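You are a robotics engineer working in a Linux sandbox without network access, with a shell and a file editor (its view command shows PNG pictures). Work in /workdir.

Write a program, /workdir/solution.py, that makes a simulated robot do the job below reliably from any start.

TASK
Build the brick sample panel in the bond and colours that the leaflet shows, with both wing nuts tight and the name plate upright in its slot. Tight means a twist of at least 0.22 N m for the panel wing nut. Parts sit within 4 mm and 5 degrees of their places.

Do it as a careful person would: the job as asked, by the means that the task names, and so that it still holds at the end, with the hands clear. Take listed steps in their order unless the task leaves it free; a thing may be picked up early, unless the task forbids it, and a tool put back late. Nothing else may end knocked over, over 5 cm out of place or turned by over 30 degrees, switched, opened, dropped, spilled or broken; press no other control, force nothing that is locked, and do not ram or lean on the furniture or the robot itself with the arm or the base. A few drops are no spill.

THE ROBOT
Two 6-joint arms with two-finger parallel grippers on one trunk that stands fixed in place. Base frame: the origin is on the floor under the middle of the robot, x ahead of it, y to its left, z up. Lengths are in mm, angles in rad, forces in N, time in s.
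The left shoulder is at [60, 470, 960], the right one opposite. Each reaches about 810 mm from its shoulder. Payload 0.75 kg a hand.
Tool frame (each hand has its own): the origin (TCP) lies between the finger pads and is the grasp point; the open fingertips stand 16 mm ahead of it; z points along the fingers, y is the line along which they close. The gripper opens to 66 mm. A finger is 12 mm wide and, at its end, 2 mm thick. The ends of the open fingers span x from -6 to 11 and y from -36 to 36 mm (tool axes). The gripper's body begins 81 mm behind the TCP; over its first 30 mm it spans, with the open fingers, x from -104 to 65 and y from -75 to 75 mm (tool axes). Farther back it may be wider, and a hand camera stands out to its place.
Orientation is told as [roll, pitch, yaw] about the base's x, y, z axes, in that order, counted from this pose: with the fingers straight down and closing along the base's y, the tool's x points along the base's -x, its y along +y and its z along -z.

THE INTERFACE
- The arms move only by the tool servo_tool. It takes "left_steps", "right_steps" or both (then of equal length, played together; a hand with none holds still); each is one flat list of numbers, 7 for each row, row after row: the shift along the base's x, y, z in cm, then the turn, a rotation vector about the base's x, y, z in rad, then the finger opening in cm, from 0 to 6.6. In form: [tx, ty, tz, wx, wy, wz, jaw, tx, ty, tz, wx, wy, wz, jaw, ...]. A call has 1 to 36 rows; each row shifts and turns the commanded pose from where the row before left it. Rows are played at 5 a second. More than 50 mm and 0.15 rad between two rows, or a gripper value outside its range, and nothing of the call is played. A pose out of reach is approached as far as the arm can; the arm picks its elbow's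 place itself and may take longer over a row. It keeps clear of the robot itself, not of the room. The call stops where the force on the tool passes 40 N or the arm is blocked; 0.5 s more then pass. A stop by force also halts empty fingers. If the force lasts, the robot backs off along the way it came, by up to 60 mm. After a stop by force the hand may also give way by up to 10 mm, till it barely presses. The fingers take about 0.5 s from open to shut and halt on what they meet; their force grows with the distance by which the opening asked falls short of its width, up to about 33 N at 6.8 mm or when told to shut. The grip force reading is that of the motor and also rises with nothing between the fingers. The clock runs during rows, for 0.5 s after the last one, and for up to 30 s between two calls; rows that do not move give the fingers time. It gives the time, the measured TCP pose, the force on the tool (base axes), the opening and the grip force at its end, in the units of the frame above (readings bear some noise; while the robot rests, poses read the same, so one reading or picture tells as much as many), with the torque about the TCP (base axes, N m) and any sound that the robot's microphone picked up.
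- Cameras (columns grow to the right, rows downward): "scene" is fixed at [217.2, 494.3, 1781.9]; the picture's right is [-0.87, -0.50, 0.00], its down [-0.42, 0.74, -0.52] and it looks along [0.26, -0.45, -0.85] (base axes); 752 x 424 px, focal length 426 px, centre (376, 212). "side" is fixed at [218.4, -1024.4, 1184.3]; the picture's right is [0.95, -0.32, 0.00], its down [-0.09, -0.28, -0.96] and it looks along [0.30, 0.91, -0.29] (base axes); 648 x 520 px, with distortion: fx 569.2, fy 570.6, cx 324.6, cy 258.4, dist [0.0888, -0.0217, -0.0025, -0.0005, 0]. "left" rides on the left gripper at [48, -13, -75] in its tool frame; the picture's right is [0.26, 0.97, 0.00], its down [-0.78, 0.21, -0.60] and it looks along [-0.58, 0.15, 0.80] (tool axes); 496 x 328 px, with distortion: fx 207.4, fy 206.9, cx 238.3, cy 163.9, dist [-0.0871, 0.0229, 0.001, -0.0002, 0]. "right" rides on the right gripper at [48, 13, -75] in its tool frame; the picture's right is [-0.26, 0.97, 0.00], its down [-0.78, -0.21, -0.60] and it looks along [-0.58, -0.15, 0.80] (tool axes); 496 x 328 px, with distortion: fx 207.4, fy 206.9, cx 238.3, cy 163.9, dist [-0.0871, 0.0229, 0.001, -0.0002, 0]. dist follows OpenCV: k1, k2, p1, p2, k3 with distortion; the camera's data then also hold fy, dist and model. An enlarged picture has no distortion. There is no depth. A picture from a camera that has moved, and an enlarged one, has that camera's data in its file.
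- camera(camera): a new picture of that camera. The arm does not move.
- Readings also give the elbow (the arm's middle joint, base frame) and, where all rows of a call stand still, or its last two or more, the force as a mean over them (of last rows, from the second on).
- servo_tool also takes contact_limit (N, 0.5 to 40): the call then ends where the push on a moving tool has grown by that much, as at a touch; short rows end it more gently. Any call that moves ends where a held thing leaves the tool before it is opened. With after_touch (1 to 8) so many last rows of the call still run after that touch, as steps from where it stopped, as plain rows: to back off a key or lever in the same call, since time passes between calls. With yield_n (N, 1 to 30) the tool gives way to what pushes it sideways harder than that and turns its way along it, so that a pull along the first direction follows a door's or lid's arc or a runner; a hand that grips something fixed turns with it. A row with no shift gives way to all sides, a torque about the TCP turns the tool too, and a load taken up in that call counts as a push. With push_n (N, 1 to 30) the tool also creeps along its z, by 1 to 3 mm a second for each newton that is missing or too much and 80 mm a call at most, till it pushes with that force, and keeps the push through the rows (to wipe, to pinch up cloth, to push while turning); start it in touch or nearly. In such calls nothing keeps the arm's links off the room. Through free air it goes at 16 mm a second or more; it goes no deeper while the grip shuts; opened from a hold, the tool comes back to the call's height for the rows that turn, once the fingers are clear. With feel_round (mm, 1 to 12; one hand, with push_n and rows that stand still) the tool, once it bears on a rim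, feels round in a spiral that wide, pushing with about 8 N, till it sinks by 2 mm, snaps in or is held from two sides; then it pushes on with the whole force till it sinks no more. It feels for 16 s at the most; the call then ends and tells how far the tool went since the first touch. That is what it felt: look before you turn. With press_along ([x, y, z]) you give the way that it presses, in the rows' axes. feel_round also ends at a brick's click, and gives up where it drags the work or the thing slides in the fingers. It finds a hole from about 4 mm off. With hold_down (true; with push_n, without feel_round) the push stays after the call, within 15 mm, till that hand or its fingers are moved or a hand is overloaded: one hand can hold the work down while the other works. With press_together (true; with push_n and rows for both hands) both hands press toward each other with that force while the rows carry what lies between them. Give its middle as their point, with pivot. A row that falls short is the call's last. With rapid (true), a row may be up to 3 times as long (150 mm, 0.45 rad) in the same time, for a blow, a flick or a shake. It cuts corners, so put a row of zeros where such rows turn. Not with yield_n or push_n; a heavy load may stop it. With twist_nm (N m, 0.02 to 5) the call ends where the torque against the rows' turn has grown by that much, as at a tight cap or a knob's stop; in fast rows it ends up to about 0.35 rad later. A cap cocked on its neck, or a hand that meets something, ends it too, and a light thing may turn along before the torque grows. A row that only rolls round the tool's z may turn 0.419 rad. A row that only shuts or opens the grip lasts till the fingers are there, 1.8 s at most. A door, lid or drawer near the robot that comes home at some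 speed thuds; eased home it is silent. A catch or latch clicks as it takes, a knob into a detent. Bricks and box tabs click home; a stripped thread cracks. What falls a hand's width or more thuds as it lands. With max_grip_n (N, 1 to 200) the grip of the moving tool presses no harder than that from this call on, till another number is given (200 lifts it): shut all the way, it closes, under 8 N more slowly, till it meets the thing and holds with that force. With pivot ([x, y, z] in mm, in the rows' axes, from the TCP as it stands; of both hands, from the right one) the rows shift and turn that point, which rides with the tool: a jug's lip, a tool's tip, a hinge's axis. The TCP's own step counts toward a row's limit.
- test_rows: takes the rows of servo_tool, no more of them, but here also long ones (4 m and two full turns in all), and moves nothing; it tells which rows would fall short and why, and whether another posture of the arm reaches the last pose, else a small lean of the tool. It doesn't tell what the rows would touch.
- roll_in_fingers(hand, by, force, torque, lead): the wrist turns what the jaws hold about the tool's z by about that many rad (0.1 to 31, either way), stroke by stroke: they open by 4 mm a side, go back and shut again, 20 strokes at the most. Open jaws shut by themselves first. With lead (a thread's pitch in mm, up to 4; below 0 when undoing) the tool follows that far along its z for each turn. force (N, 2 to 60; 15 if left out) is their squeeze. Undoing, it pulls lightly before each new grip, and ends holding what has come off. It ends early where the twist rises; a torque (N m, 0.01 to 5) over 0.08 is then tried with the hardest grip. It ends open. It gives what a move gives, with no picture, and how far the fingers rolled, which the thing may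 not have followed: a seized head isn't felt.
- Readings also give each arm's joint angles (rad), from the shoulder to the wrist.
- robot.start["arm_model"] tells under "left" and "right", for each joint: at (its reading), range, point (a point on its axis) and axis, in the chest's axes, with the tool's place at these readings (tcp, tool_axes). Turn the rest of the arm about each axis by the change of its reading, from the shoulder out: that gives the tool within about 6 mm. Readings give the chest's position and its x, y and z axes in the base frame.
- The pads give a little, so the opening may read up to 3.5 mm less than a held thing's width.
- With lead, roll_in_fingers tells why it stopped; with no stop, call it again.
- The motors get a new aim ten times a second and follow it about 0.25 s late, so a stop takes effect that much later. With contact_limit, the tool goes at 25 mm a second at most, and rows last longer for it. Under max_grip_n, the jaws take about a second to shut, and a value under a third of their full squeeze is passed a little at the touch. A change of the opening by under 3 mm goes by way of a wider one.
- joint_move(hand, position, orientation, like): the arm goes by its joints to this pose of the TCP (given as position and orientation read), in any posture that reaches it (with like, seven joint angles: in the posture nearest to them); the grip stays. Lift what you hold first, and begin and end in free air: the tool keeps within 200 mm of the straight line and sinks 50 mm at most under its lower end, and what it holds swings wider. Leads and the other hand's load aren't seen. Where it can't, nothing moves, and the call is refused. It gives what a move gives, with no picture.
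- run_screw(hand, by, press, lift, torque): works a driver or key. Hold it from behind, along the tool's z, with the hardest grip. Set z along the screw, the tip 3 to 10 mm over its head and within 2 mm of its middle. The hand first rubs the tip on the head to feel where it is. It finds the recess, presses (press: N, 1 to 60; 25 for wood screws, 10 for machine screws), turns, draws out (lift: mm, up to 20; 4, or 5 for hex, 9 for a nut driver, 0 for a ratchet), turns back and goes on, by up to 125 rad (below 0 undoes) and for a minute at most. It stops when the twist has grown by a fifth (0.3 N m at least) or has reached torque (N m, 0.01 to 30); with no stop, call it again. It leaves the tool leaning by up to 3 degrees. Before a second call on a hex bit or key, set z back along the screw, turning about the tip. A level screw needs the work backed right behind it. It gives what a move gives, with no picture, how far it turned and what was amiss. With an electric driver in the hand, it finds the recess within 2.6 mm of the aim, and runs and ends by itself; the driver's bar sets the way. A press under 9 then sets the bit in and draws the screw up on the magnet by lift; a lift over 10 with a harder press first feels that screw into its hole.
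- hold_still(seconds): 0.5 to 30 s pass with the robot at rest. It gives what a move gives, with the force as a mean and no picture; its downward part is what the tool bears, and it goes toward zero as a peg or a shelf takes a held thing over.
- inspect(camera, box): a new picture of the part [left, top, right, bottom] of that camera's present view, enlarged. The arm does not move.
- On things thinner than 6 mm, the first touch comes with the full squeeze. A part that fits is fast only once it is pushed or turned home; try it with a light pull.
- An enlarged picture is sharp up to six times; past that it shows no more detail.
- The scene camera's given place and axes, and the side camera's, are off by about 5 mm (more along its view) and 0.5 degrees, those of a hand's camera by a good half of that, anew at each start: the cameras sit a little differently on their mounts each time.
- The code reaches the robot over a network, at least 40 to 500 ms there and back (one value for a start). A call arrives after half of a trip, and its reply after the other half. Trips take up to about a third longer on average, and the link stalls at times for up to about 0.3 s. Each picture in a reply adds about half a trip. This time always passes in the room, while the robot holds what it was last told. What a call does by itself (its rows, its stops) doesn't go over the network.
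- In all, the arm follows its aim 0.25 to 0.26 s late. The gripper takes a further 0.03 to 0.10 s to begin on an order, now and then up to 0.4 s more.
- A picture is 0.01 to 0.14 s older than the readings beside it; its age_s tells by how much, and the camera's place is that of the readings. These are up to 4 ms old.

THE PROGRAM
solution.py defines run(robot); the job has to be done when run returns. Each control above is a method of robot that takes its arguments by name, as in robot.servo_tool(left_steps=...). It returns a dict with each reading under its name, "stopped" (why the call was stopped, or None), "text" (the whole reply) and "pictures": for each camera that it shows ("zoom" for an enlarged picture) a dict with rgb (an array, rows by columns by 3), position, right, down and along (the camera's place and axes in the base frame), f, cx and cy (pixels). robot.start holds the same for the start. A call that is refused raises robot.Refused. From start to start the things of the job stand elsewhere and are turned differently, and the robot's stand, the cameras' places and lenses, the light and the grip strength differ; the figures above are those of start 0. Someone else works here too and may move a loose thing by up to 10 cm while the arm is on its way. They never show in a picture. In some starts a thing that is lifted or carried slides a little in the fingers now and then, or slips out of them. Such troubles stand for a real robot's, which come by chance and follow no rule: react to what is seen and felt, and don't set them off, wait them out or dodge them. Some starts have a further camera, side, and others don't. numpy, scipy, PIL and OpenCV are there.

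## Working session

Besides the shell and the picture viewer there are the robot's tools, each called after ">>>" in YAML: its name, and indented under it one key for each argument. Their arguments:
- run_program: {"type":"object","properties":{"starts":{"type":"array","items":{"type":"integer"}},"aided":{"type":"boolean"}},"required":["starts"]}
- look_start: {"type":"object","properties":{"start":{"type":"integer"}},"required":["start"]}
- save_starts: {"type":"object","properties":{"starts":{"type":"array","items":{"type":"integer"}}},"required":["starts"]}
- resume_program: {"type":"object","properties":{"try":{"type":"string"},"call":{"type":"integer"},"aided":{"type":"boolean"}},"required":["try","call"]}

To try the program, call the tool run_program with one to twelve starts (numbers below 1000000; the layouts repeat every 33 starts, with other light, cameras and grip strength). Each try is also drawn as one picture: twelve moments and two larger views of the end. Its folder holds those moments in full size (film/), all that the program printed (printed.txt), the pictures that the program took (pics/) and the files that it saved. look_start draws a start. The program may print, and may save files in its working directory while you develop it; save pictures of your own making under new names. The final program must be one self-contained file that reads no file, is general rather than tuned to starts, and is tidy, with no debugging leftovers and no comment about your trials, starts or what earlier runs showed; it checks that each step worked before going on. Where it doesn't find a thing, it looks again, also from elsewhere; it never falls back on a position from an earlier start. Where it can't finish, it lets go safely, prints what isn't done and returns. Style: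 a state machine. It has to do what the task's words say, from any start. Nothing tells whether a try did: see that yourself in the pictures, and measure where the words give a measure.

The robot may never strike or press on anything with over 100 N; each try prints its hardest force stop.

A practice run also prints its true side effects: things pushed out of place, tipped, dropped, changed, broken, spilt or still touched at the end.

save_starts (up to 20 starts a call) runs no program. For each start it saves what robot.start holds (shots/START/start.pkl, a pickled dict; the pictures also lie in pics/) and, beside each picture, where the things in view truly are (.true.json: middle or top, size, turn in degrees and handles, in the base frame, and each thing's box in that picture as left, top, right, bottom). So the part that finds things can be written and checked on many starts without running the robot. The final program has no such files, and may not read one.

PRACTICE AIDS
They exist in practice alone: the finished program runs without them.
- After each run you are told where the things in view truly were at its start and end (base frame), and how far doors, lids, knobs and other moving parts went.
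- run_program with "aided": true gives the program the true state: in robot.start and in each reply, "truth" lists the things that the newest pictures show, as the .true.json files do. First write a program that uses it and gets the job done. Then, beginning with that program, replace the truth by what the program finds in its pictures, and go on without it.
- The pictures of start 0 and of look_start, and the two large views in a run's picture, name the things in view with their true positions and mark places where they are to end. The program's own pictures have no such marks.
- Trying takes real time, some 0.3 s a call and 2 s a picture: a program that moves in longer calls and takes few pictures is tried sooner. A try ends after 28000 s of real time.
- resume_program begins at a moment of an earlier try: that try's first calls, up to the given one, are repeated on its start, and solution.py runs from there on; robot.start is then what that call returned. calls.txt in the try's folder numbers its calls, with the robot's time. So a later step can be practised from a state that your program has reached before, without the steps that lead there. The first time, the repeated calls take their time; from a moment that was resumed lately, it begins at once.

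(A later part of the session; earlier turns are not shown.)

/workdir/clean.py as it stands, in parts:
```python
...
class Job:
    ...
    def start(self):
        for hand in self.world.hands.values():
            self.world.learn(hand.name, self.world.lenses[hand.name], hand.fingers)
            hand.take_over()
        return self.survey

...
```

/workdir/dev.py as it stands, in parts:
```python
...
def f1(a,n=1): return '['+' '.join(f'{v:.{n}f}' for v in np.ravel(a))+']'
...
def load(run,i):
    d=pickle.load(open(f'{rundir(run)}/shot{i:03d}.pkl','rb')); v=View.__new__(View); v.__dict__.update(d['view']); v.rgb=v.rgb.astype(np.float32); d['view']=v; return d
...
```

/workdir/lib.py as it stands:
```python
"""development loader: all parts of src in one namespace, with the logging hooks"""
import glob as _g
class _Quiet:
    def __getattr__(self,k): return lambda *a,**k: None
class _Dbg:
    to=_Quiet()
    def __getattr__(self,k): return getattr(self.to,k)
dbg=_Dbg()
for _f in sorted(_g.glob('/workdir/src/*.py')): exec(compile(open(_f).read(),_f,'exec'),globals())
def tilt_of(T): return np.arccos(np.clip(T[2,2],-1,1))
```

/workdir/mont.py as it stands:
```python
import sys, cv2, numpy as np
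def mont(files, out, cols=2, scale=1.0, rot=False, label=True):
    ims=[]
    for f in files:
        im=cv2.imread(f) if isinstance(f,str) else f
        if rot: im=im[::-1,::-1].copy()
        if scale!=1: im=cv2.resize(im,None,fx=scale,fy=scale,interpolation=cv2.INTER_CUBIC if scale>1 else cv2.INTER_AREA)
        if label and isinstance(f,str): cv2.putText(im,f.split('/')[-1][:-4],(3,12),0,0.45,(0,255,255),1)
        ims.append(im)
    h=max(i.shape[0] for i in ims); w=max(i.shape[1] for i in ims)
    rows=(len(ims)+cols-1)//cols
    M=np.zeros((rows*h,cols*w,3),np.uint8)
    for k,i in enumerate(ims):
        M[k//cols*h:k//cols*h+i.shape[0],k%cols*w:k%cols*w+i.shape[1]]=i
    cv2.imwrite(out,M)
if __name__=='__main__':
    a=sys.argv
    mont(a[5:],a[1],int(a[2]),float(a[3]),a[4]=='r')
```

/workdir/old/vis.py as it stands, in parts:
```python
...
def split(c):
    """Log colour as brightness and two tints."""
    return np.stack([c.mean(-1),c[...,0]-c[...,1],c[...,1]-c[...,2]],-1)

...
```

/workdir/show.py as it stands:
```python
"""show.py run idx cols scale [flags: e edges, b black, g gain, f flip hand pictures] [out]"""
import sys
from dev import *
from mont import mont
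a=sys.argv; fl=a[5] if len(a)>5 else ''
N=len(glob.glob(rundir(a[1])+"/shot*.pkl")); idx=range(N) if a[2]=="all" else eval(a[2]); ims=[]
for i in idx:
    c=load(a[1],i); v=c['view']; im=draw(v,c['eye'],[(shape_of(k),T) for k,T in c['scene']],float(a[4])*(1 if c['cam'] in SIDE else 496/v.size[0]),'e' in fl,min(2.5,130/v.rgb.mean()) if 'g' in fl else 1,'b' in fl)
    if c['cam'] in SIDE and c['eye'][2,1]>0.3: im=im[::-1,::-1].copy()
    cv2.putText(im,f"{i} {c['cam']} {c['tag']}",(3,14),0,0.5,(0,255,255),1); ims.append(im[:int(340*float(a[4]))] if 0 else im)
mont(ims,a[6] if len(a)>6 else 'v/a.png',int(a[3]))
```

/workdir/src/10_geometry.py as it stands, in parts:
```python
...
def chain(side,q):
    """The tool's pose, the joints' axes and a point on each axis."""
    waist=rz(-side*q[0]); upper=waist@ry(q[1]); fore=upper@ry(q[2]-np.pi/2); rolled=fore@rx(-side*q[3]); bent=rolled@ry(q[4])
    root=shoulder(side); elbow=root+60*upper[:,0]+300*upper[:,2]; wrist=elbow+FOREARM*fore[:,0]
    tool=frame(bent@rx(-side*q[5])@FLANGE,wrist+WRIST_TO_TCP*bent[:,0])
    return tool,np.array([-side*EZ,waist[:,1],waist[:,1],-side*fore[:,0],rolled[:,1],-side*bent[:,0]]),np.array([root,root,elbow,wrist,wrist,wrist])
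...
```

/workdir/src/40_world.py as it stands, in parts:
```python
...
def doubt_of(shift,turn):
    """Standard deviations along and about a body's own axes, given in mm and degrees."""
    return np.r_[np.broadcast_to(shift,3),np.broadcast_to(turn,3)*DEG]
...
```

```bash
cd /workdir; cat > t22.py <<'E'
from dev import *
sig=np.r_[doubt_of(1,0.08),ARM_DOUBT,doubt_of(2.7,0.28)]
for name in SIDE:
  X=[]
  for d in sorted(glob.glob('runs/04[4-9]*')+glob.glob('runs/05*')):
    f=sorted(glob.glob(d+'/state*.pkl'))
    if len(f)<3: continue
    try: w=pickle.load(open(f[-1],'rb'))
    except Exception as e: print(d,e); continue
    w=getattr(w,'world',w); h=w.hands[name]; n=np.arange(len(w.mean)); idx=np.r_[n[h.stand.slot],n[h.slot][:14],n[h.camera.slot]]
    x=w.mean[idx]/sig; X.append(x); r=w.readings
    print(d[5:],name[0],f1(x[:6]),f1(x[6:12]),f1(x[12:20]),f1(x[20:]),'fk',f1(chain(h.side,h.q)[0][:3,3]-r[name+'_position'],0),r['chest position'])
  print('mean',f1(np.mean(X,0))); print('rms ',f1(np.sqrt(np.mean(np.square(X),0))))
E
OMP_NUM_THREADS=1 python3 t22.py; python3 - <<'E'
import pickle,numpy as np
for n in (0,1,2,7):
    s=pickle.load(open(f'/workdir/shots/{n}/start.pkl','rb')); m=s['arm_model']['left']; print(n,str(m)[:700])
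E
```

```text
048_start38 l [0.1 -1.4 1.2 1.5 -1.1 -0.0] [0.2 -0.2 0.3 -0.8 0.7 0.4] [0.4 -0.3 0.4 0.4 -0.0 -0.0 0.0 -0.4] [0.2 -0.5 -0.9 1.2 1.2 0.3] fk [1 -0 -0] [0.0, -0.1, 959.9]
050_start20 l [-0.2 -1.3 1.5 0.7 0.5 -0.1] [1.1 0.0 -0.1 -1.6 0.6 -0.4] [-0.1 -0.2 0.9 0.2 0.0 0.3 0.2 0.0] [-0.8 0.4 -1.1 0.2 0.4 -1.0] fk [0 -1 -1] [0.0, -0.0, 959.9]
051_start21 l [-0.1 -2.8 1.3 2.0 -1.8 -0.1] [0.5 -0.4 0.8 -1.4 -0.4 0.7] [0.4 -0.2 0.1 0.1 -0.1 0.3 -0.1 -0.4] [-0.3 0.5 2.0 0.6 1.9 0.0] fk [0 0 0] [0.1, 0.0, 960.1]
052_start22 l [-0.5 0.6 1.1 0.2 0.0 -0.0] [0.5 -0.1 -0.0 -1.0 0.7 -0.5] [0.1 0.3 0.0 0.3 -0.1 0.6 0.0 -0.8] [-0.8 0.4 1.2 0.1 1.8 -0.3] fk [1 -0 -1] [0.3, 0.0, 960.1]
053_start23 l [-0.3 1.7 2.1 -0.3 0.2 0.0] [-0.2 0.1 -0.2 0.2 0.0 -0.3] [0.2 -0.2 0.1 0.1 -0.1 0.3 0.0 -0.6] [-0.0 0.0 1.2 1.4 1.0 0.4] fk [0 -1 -1] [0.0, 0.0, 960.1]
054_start24 l [-0.6 1.3 2.0 -1.3 -1.5 0.1] [-1.1 0.0 0.2 1.5 0.4 0.4] [-0.1 0.2 0.2 0.4 0.0 0.1 -0.6 0.1] [1.2 -0.9 -0.1 0.9 0.6 -1.4] fk [0 -1 -0] [0.0, 0.1, 960.2]
054_start25 l [0.2 0.4 1.4 -1.3 1.0 0.0] [-0.5 -0.4 0.2 0.2 0.6 -0.2] [-0.4 -0.1 0.4 0.7 -0.1 0.3 -0.1 -0.9] [0.1 -0.1 -2.5 0.2 0.7 -1.2] fk [1 -1 -0] [0.0, -0.0, 960.2]
054_start27 l [0.0 1.0 0.4 -0.3 0.7 0.0] [-0.4 -0.3 -0.2 0.6 1.1 1.2] [0.1 0.3 0.0 -0.2 -0.0 0.2 0.1 -0.4] [0.6 0.2 1.5 1.5 0.8 -1.2] fk [0 -0 -1] [0.1, 0.1, 960.3]
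mean [-0.2 -0.1 1.4 0.1 -0.2 -0.0 0.0 -0.2 0.1 -0.3 0.5 0.2 0.1 -0.0 0.3 0.2 -0.0 0.2 -0.1 -0.4 0.0 -0.0 0.2 0.8 1.0 -0.5]
rms  [0.3 1.5 1.5 1.1 1.0 0.1 0.7 0.2 0.3 1.1 0.6 0.6 0.3 0.2 0.4 0.4 0.1 0.3 0.2 0.5 0.6 0.5 1.5 0.9 1.2 0.9]
048_start38 r [-0.3 1.1 2.2 -1.1 -1.0 0.1] [1.1 0.3 0.2 -1.0 -0.6 0.3] [-0.6 -0.1 0.9 0.1 -0.1 -0.1 0.2 -0.9] [-2.0 -0.3 3.2 1.3 -0.1 1.9] fk [0 0 -1] [0.0, -0.1, 959.9]
050_start20 r [0.1 1.5 0.6 0.8 1.0 0.0] [0.1 -0.5 0.3 0.0 0.1 -0.3] [0.4 0.1 0.7 -0.4 0.0 0.1 1.2 0.3] [-0.6 0.1 0.7 1.9 0.6 0.4] fk [1 -0 0] [0.0, -0.0, 959.9]
051_start21 r [-0.3 2.7 1.2 -0.1 0.2 0.1] [1.5 0.7 -0.9 -1.5 -0.6 -0.2] [-0.2 0.3 0.5 0.2 -0.1 0.0 0.4 -0.4] [-0.2 -1.1 -0.5 1.6 0.1 1.1] fk [0 -0 -0] [0.1, 0.0, 960.1]
052_start22 r [0.0 -0.6 0.6 4.6 3.5 -0.1] [-1.0 -0.3 -0.1 1.6 0.5 -0.5] [-0.3 0.2 0.2 -0.0 0.0 0.1 0.5 -0.3] [-0.5 0.3 -0.5 1.5 -1.6 0.0] fk [0 -0 0] [0.3, 0.0, 960.1]
053_start23 r [-0.1 -1.3 2.6 1.5 -1.0 -0.0] [-0.6 -0.3 1.1 0.9 -0.8 0.8] [-1.7 1.1 0.2 -0.5 -0.1 -0.1 0.1 -0.7] [-1.4 0.3 -0.1 1.5 -1.0 0.5] fk [0 0 -0] [0.0, 0.0, 960.1]
054_start24 r [-0.5 -1.7 1.0 1.4 0.7 0.0] [0.1 0.1 -0.1 -0.1 0.2 -0.4] [-0.8 0.3 0.3 -0.3 -0.0 0.1 0.7 -0.2] [0.6 0.1 1.3 1.0 -0.9 -0.0] fk [1 0 -0] [0.0, 0.1, 960.2]
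054_start25 r [-0.1 -0.4 1.7 2.3 1.0 -0.0] [-0.6 -0.1 0.1 1.0 -0.3 0.0] [-0.0 0.0 -0.1 0.0 -0.0 0.1 0.6 -0.2] [-0.9 -0.3 -0.3 0.9 0.8 0.8] fk [1 0 0] [0.0, -0.0, 960.2]
054_start27 r [-0.1 -1.0 0.8 1.3 0.4 -0.0] [-0.6 -0.7 0.8 0.7 0.7 0.7] [-0.2 0.3 -0.6 -0.0 -0.0 0.3 0.9 -0.6] [0.7 1.2 -1.3 2.1 -0.3 0.6] fk [0 0 -0] [0.1, 0.1, 960.3]
mean [-0.2 0.0 1.3 1.4 0.6 0.0 -0.0 -0.1 0.2 0.2 -0.1 0.1 -0.4 0.3 0.3 -0.1 -0.0 0.0 0.6 -0.4 -0.5 0.1 0.3 1.4 -0.3 0.7]
rms  [0.2 1.4 1.5 2.1 1.5 0.1 0.8 0.4 0.6 1.0 0.5 0.5 0.7 0.4 0.5 0.3 0.1 0.1 0.7 0.5 1.0 0.6 1.3 1.5 0.8 0.9]
0 {'at': [1.06273, 0.34383, 0.0, 1.02416, 0.00052, 1.78896, 1.05732], 'range': [[-3.05433, 3.05433], [-1.81514, 1.22173], [0.0, 0.0], [0.03491, 3.10669], [-3.05433, 3.05433], [-1.8326, 2.19911], [-3.05433, 3.05433]], 'point': [[60.0, 470.0, -48.1], [60.0, 470.0, 0.0], [60.0, 470.0, 0.0], [136.5, 332.7, 262.4], [231.8, 161.5, 302.6], [279.4, 75.9, 322.8], [278.6, 77.3, 218.0]], 'axis': [[0.0, 0.0, -1.0], [0.8737, 0.4865, 0.0], [0.0, 0.0, 0.0], [0.8737, 0.4865, 0.0], [-0.4765, 0.8558, -0.2013], [0.8737, 0.4864, -0.0006], [0.008, -0.0133, 0.9999]], 'slides': [False, False, False, False, False, False, False], 'tcp': [277.9, 78.6, 123.0], 'tool_axes': [[-1.0, 0.0046, 0.0073], [0.0047, 0.9999, 0.013
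1 {'at': [1.05156, 0.25342, 0.0, 1.15803, 0.00157, 1.74481, 1.04859], 'range': [[-3.05433, 3.05433], [-1.81514, 1.22173], [0.0, 0.0], [0.03491, 3.10669], [-3.05433, 3.05433], [-1.8326, 2.19911], [-3.05433, 3.05433]], 'point': [[60.0, 470.0, -48.0], [60.0, 470.0, 0.0], [60.0, 470.0, 0.0], [125.9, 354.7, 275.5], [223.9, 183.2, 307.2], [272.9, 97.5, 323.1], [272.0, 98.8, 218.4]], 'axis': [[0.0, 0.0, -1.0], [0.8682, 0.4963, 0.0], [0.0, 0.0, 0.0], [0.8682, 0.4963, 0.0], [-0.49, 0.8572, -0.1587], [0.8683, 0.496, -0.0016], [0.0087, -0.012, 0.9999]], 'slides': [False, False, False, False, False, False, False], 'tcp': [271.3, 99.9, 123.4], 'tool_axes': [[-1.0, 0.0024, 0.0079], [0.0025, 0.9999, 0.012], 
2 {'at': [1.05645, 0.29514, 0.0, 1.09834, 0.00017, 1.76453, 1.05261], 'range': [[-3.05433, 3.05433], [-1.81514, 1.22173], [0.0, 0.0], [0.03491, 3.10669], [-3.05433, 3.05433], [-1.8326, 2.19911], [-3.05433, 3.05433]], 'point': [[60.0, 470.0, -48.0], [60.0, 470.0, 0.0], [60.0, 470.0, 0.0], [131.0, 344.4, 269.7], [227.8, 173.0, 305.0], [276.3, 87.3, 322.6], [275.4, 88.8, 217.9]], 'axis': [[0.0, 0.0, -1.0], [0.8706, 0.492, 0.0], [0.0, 0.0, 0.0], [0.8706, 0.492, 0.0], [-0.4843, 0.8569, -0.1764], [0.8706, 0.492, -0.0002], [0.0082, -0.0141, 0.9999]], 'slides': [False, False, False, False, False, False, False], 'tcp': [274.7, 90.2, 122.9], 'tool_axes': [[-1.0, 0.0031, 0.0075], [0.0032, 0.9999, 0.0141]
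7 {'at': [1.05069, 0.22497, 0.0, 1.19887, -0.00105, 1.73102, 1.04824], 'range': [[-3.05433, 3.05433], [-1.81514, 1.22173], [0.0, 0.0], [0.03491, 3.10669], [-3.05433, 3.05433], [-1.8326, 2.19911], [-3.05433, 3.05433]], 'point': [[60.0, 470.0, -48.0], [60.0, 470.0, 0.0], [60.0, 470.0, 0.0], [122.1, 361.5, 279.2], [220.4, 189.9, 308.4], [269.6, 104.0, 323.1], [269.0, 105.3, 218.4]], 'axis': [[0.0, 0.0, -1.0], [0.8678, 0.497, 0.0], [0.0, 0.0, 0.0], [0.8678, 0.497, 0.0], [-0.4916, 0.8584, -0.1465], [0.8677, 0.4971, 0.001], [0.0057, -0.012, 0.9999]], 'slides': [False, False, False, False, False, False, False], 'tcp': [268.5, 106.4, 123.4], 'tool_axes': [[-1.0, 0.0015, 0.0049], [0.0015, 0.9999, 0.012
```

```bash
cd /workdir; python3 show.py 054_start27 "[3]" 1 2.6 e v/b.png; python3 show.py 054_start27 "[4,6,11,12,90,91]" 3 1.3 e
```

```text
(no output)
```

View /workdir/v/b.png

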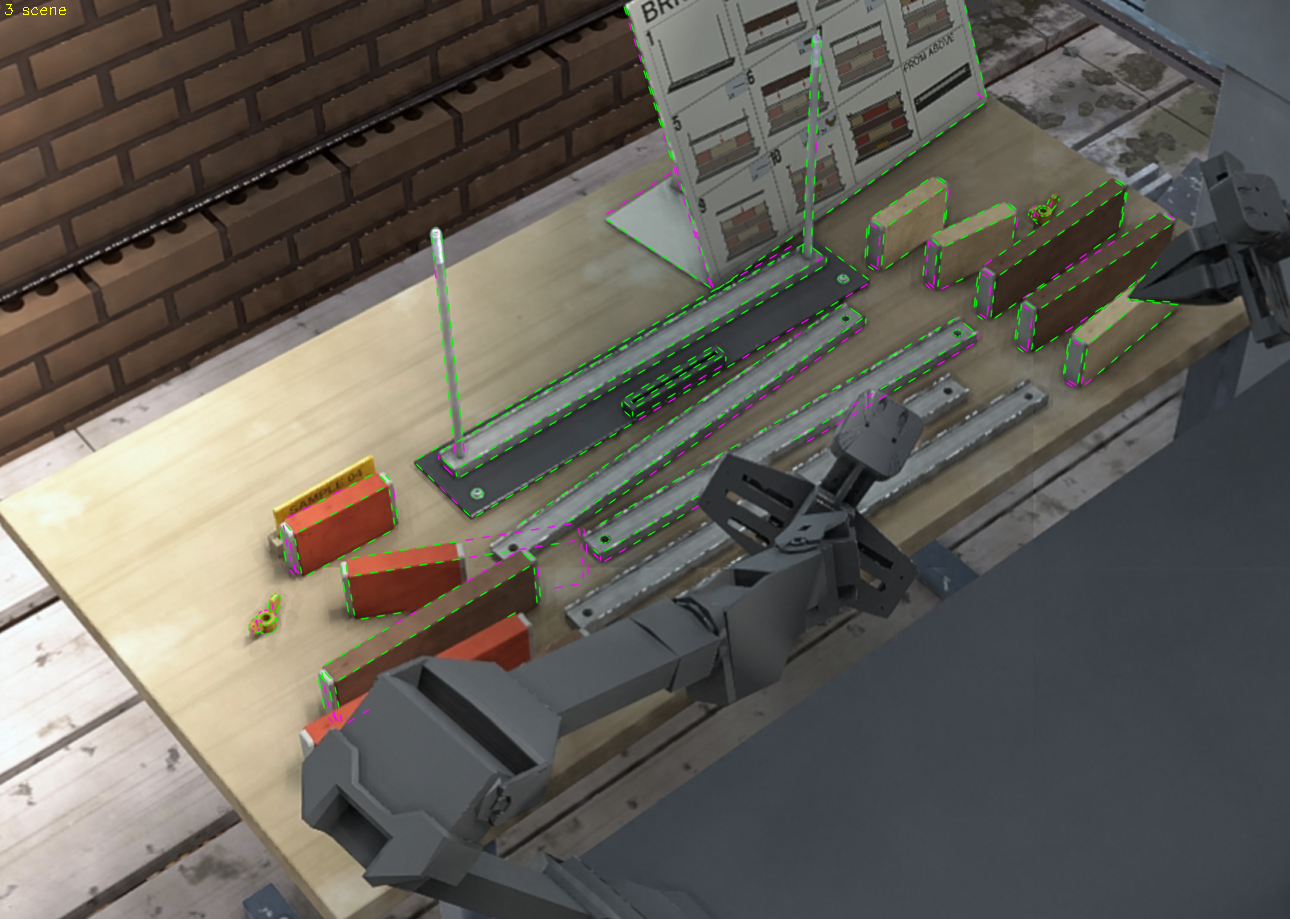

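View /workdir/v/a.png

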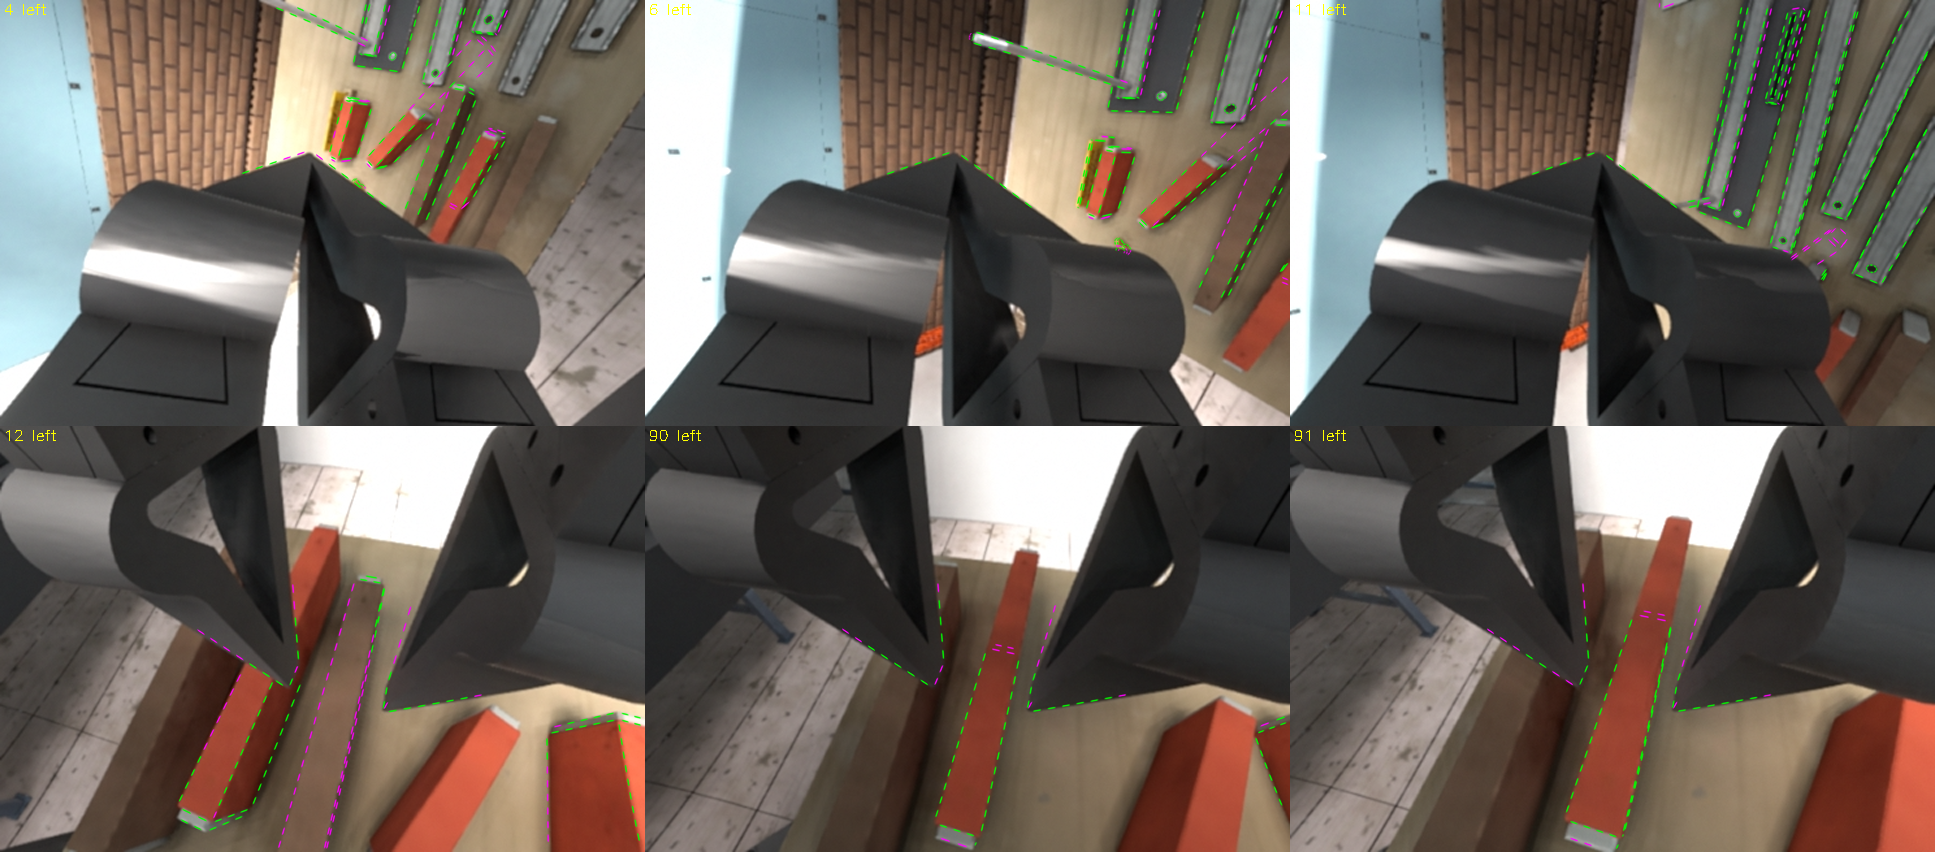

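```bash
cd /workdir; for s in 24 25; do echo == $s; grep -E "confirm|second look|missing|Trouble:|RELOC|rel |STATE mend|tighten|holes" runs/054_start$s/log.txt | cut -c1-110 | awk '{printf "%s | ", $0; if (NR%2==0) print ""}'; echo; grep -E " at -?[0-9]+ (left|right)" runs/054_start$s/log.txt | awk '{print $1,$4,$5,$(NF-3),$(NF-1)}' | tr '\n' ';'; done; python3 - <<'E'
import pickle,numpy as np,glob,json
for f in sorted(glob.glob('/workdir/shots/*/pics/000_scene.json'))+sorted(glob.glob('/workdir/runs/05*/pics/000_scene.json')):
    d=json.load(open(f)); print(f.split('/')[3],np.round(d['position']).astype(int).tolist(),round(d['f']),end='; ')
E
```

```text
== 24
#14 71s missing {} | #16 81s confirm 0.63 brown | 
#40 113s rel [0.5 0.5 0.1] [-0.1 -0.4 0.2] 0.68 | #42 123s confirm 0.51 brown | 
#61 151s confirm 0.44 brown | #86 182s rel [-0.5 1.5 0.5] [0.1 -0.3 0.1] 0.68 | 
#89 188s confirm 0.76 grey | #116 225s holes [0.9 -2.7 25.5 -1.8 -2.6 36.2] | 
#121 229s holes [1.3 -0.6 9.3 0.1 -0.4 22.1] | #126 234s holes [1.2 0.4 -6.4 0.2 0.6 6.4] | 
#129 236s holes [0.7 0.7 -12.2 0.7 0.7 -9.8] | #134 244s rel [0.5 -0.1 -0.3] [-0.1 0.3 -0.0] 0.53 | 
#136 251s confirm 0.93 red | #159 280s rel [0.1 0.4 -0.0] [-0.1 -0.8 0.1] 0.69 | 
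#161 290s confirm 0.36 table | #187 326s rel [1.1 -1.3 -0.9] [0.1 0.3 0.1] 0.64 | 
#189 346s confirm 0.97 red | #211 375s confirm 0.69 red | 
#234 404s rel [-0.1 2.2 -0.1] [0.0 0.5 -0.3] 0.58 | #237 410s confirm 0.77 grey | 
#265 447s holes [-0.3 1.1 29.8 -1.5 1.2 39.4] | #270 451s holes [-0.7 1.0 7.1 0.3 1.3 21.5] | 
#275 457s holes [1.1 -0.7 -7.4 -0.9 -0.5 7.1] | #278 458s holes [-0.7 -0.3 -15.0 0.4 -0.2 -9.1] | 
#283 466s rel [-0.1 -0.4 0.7] [-0.1 -0.3 0.0] 0.59 | #285 494s confirm 0.14 brown | 
#286 494s second look 0.27 |     hand.travel(target(60),jaw_for(thing,grip)); confirm(hand,thing); dbg.true(thing,'seen') | 
  File "/workdir/src/65_handling.py", line 92, in confirm | lib.Trouble: the full brown is not where it was | 
#290 505s missing {} | #292 524s confirm 0.45 brown | 
#310 553s confirm 0.62 brown | #332 580s rel [-0.0 0.6 0.2] [-0.2 -0.3 0.1] 0.68 | 
#334 587s confirm 0.58 brown | #359 618s rel [-1.7 1.8 0.1] [-0.0 1.3 0.3] 0.58 | 
#362 624s confirm 0.77 grey | #390 662s holes [-1.9 1.5 25.0 -2.5 1.7 37.5] | 
#395 666s holes [-1.5 1.1 3.5 -0.6 1.4 19.9] | #400 672s holes [-1.0 0.9 -7.1 1.2 1.1 7.7] | 
#403 673s holes [-0.1 0.3 -13.0 0.3 0.3 -10.7] | #408 680s rel [-0.3 -0.4 0.2] [-0.1 0.4 0.0] 0.62 | 
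#410 687s RELOCATED 4 [-2.4 -2.6 -1.3 -3.4 -0.5 -2.9 -2.0 -2.6 -2.1 -0.8 -2.4] | #410 687s confirm 0.28 table | 
#411 687s second look None |     hand.travel(target(60),jaw_for(thing,grip)); confirm(hand,thing); dbg.true(thing,'seen') | 
  File "/workdir/src/65_handling.py", line 92, in confirm | lib.Trouble: the half buff is not where it was | 
#415 697s missing {} | #417 713s confirm 0.35 buff | 
#436 742s confirm 0.49 buff | #462 774s rel [-0.2 0.9 0.2] [0.0 -1.1 0.1] 0.62 | 
#464 780s confirm 0.8 red | #485 808s confirm 0.84 red | 
#509 839s rel [0.6 0.1 0.3] [-0.1 -0.7 0.1] 0.71 | #511 846s confirm 0.52 buff | 
#534 874s rel [-0.5 0.5 1.0] [-0.0 -0.6 -0.0] 0.57 | #537 878s confirm 0.6 grey | 
#543 885s RELOCATED 2 [44.9 50.3 51.7 48.2 -8.8 -5.8 9.0] | #545 891s confirm 0.81 grey | 
#575 931s holes [-1.6 2.0 24.1 -1.4 2.3 38.1] | #580 935s holes [-1.4 1.1 7.6 0.5 1.3 20.0] | 
#585 941s holes [0.6 -1.0 -9.5 -0.2 -0.6 7.3] | #588 943s holes [-0.8 -0.5 -12.0 -0.5 -0.5 -5.4] | 
#593 948s rel [-0.3 -0.3 0.2] [0.1 -1.5 0.0] 0.78 | #595 954s confirm 0.44 buff | 
#643 1014s rel [0.2 0.0 0.6] [0.3 -0.4 0.3] 0.6 | #645 1021s confirm 0.58 yellow | 
#661 1041s confirm 0.56 yellow | #746 1317s tighten 70 55 0.17 right [617.5 -215.4 1032.6] q [0.11 0.72 1.20 -1.52 -1.28 1.25] F [-5.3 -0.5 -0. | 
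#758 1333s RELOCATED 1 [-0.2 1.6 -2.7 -1.8 -3.0 -2.4 -2.4 -2.5 -2.6 -2.8 -0.6 -1.4] | #763 1343s confirm 0.66 yellow | 
#780 1365s confirm 0.62 yellow | #867 1628s tighten 116 55 0.15 left [626.2 205.1 1033.5] q [0.77 0.77 1.12 1.45 -1.27 -1.26] F [12.9 -4.4 0.2] | 
#870 1631s RELOCATED 10 [-1.7 -3.1 -2.2 -2.4 -2.8 -2.4 -2.1 -2.4 -1.4 -0.0 3.2 -1.5] | 
#747 48 right 0.36] 3.5;#748 40 right 0.38] 3.5;#749 32 right 0.40] 4.0;#750 24 right 0.36] 3.7;#751 16 right 0.43] 4.3;#752 8 right 0.40] 4.3;#753 0 right 0.38] 4.3;#754 -7 right 0.40] 4.2;#755 -15 right 0.43] 4.2;#756 -23 right 0.52] 4.2;#868 47 left 1.29] 19.3;== 25
#16 58s missing {} | #18 66s confirm 0.64 brown | 
#39 94s rel [0.0 1.2 0.3] [-0.1 -0.8 0.0] 0.63 | #41 101s confirm 0.33 brown | 
#67 133s rel [0.1 2.0 0.2] [0.1 -0.7 -0.0] 0.67 | #70 142s confirm 0.81 grey | 
#102 184s holes [1.8 1.2 23.6 -0.9 1.5 38.9] | #107 188s holes [-1.0 0.4 8.2 -1.0 0.6 21.3] | 
#112 193s holes [2.3 -0.4 -7.7 -0.3 -0.2 7.3] | #115 195s holes [1.6 0.2 -13.3 0.4 0.3 -7.5] | 
#120 204s rel [0.4 0.2 0.1] [-0.1 -0.7 -0.0] 0.61 | #122 211s confirm 0.71 red | 
#143 238s rel [0.2 0.4 -0.0] [-0.1 -0.8 0.1] 0.71 | #145 247s confirm 0.37 buff | 
#170 282s rel [0.6 -0.8 -0.3] [0.2 0.1 0.3] 0.59 | #172 290s confirm 0.75 red | 
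#190 314s confirm 0.9 red | #216 347s rel [-1.0 0.5 -0.6] [0.1 1.7 0.0] 0.57 | 
#219 352s confirm 0.78 grey | #250 393s holes [2.3 -0.7 24.7 -2.2 -0.5 36.7] | 
#255 397s holes [0.0 1.3 6.8 -0.6 1.5 19.9] | #260 402s holes [1.0 -0.7 -6.0 -1.0 -0.4 10.3] | 
#263 404s holes [-1.5 -0.4 -13.4 -0.1 -0.4 -11.4] | #268 412s rel [0.3 -0.1 0.8] [0.0 -1.2 -0.1] 0.56 | 
#270 419s confirm 0.71 brown | #294 451s rel [0.3 0.8 1.1] [-0.1 -0.6 -0.0] 0.64 | 
#296 457s confirm 0.39 brown | #321 488s rel [0.0 1.1 -0.4] [-0.1 -0.4 0.0] 0.57 | 
#324 494s confirm 0.78 grey | #355 536s holes [3.4 -2.1 24.6 -4.3 -1.8 38.6] | 
#359 539s holes [-0.5 0.8 7.0 0.6 1.0 20.2] | #364 544s holes [4.3 -1.0 -0.6 -0.2 -0.9 2.8] | 
#366 550s holes [-0.9 0.5 -6.4 -1.2 0.7 6.4] | #369 551s holes [-0.1 0.8 -13.3 0.8 0.8 -9.7] | 
#374 558s rel [0.3 -0.5 -0.0] [-0.1 -0.6 -0.0] 0.61 | #376 566s confirm 0.47 buff | 
#395 593s confirm 0.39 buff | #415 618s rel [0.4 -0.3 -0.1] [0.1 -0.7 0.0] 0.59 | 
#417 624s confirm 0.74 red | #437 652s confirm 0.77 red | 
#460 683s rel [0.6 -0.6 0.2] [0.0 -1.0 0.0] 0.69 | #462 689s confirm 0.58 buff | 
#486 719s rel [-0.3 0.4 0.8] [-0.0 -0.7 0.1] 0.58 | #489 726s confirm 0.77 grey | 
#518 765s holes [0.6 0.0 26.7 -1.2 0.2 38.7] | #523 770s holes [0.1 0.4 6.3 -1.1 0.7 22.5] | 
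#528 775s holes [1.3 0.3 -3.3 1.4 0.4 7.3] | #530 781s holes [0.1 0.3 -5.8 -0.3 0.5 4.8] | 
#533 782s holes [-0.9 0.4 -4.7 -0.1 0.4 -8.5] | #538 789s rel [0.2 -0.3 0.2] [0.2 -1.7 -0.0] 0.77 | 
#540 794s confirm 0.49 buff | #588 856s rel [0.1 -0.7 0.9] [0.2 -0.2 0.2] 0.64 | 
#590 862s confirm 0.61 yellow | #608 885s confirm 0.56 yellow | 
#697 1176s tighten -41 -41 0.165 right [623.7 -217.5 1033.3] q [0.71 0.59 1.44 1.28 -1.02 -1.06] F [-3.1 -2.2  | #709 1193s tighten 130 55 0.165 right [620.4 -214.0 1032.7] q [0.13 0.74 1.17 -1.57 -1.27 1.23] F [-1.8 0.3 1. | 
#718 1208s confirm 0.53 yellow | #810 1497s tighten 102 55 0.17 left [620.7 205.3 1032.5] q [0.76 0.76 1.14 1.51 -1.30 -1.24] F [-1.0 -0.4 1.0] | 
#813 1500s RELOCATED 1 [-0.7 2.4 -0.9 -2.3 -2.1 -2.4 -1.8 -2.0 -1.9 -2.5 -2.0 -1.2] | 
#698 -48 right 0.38] 3.7;#699 -55 right 0.45] 3.7;#710 48 right 0.41] 35.0;#711 39 right 0.49] 35.0;#811 48 left 1.12] 7.6;0 [217, 494, 1782] 426; 1 [161, 629, 1666] 431; 10 [315, 804, 1584] 426; 11 [165, -841, 1499] 401; 12 [288, -761, 1620] 401; 13 [87, 773, 1566] 446; 14 [733, 476, 1814] 478; 15 [212, -703, 1674] 408; 16 [-19, -567, 1788] 465; 17 [6, -537, 1733] 460; 18 [148, -817, 1513] 404; 19 [117, -693, 1651] 421; 2 [72, 493, 1830] 442; 3 [142, 790, 1564] 448; 33 [133, 1010, 1743] 582; 34 [235, -912, 1478] 415; 35 [237, -806, 1608] 410; 36 [200, -587, 1816] 424; 37 [106, 482, 1764] 471; 38 [744, -660, 1673] 400; 4 [300, -727, 1721] 425; 5 [772, -640, 1676] 402; 6 [-216, -994, 2322] 582; 7 [760, -659, 1697] 418; 8 [808, -583, 1688] 412; 9 [-276, 900, 2346] 582; 050_start20 [16, 711, 2049] 582; 051_start21 [79, 786, 1521] 440; 052_start22 [-224, 634, 2031] 582; 053_start23 [549, 824, 1582] 406; 054_start24 [616, -705, 1700] 404; 054_start25 [113, -784, 1570] 414; 054_start26 [6, 426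, 1801] 476; 054_start27 [-556, 907, 2191] 582; 
```

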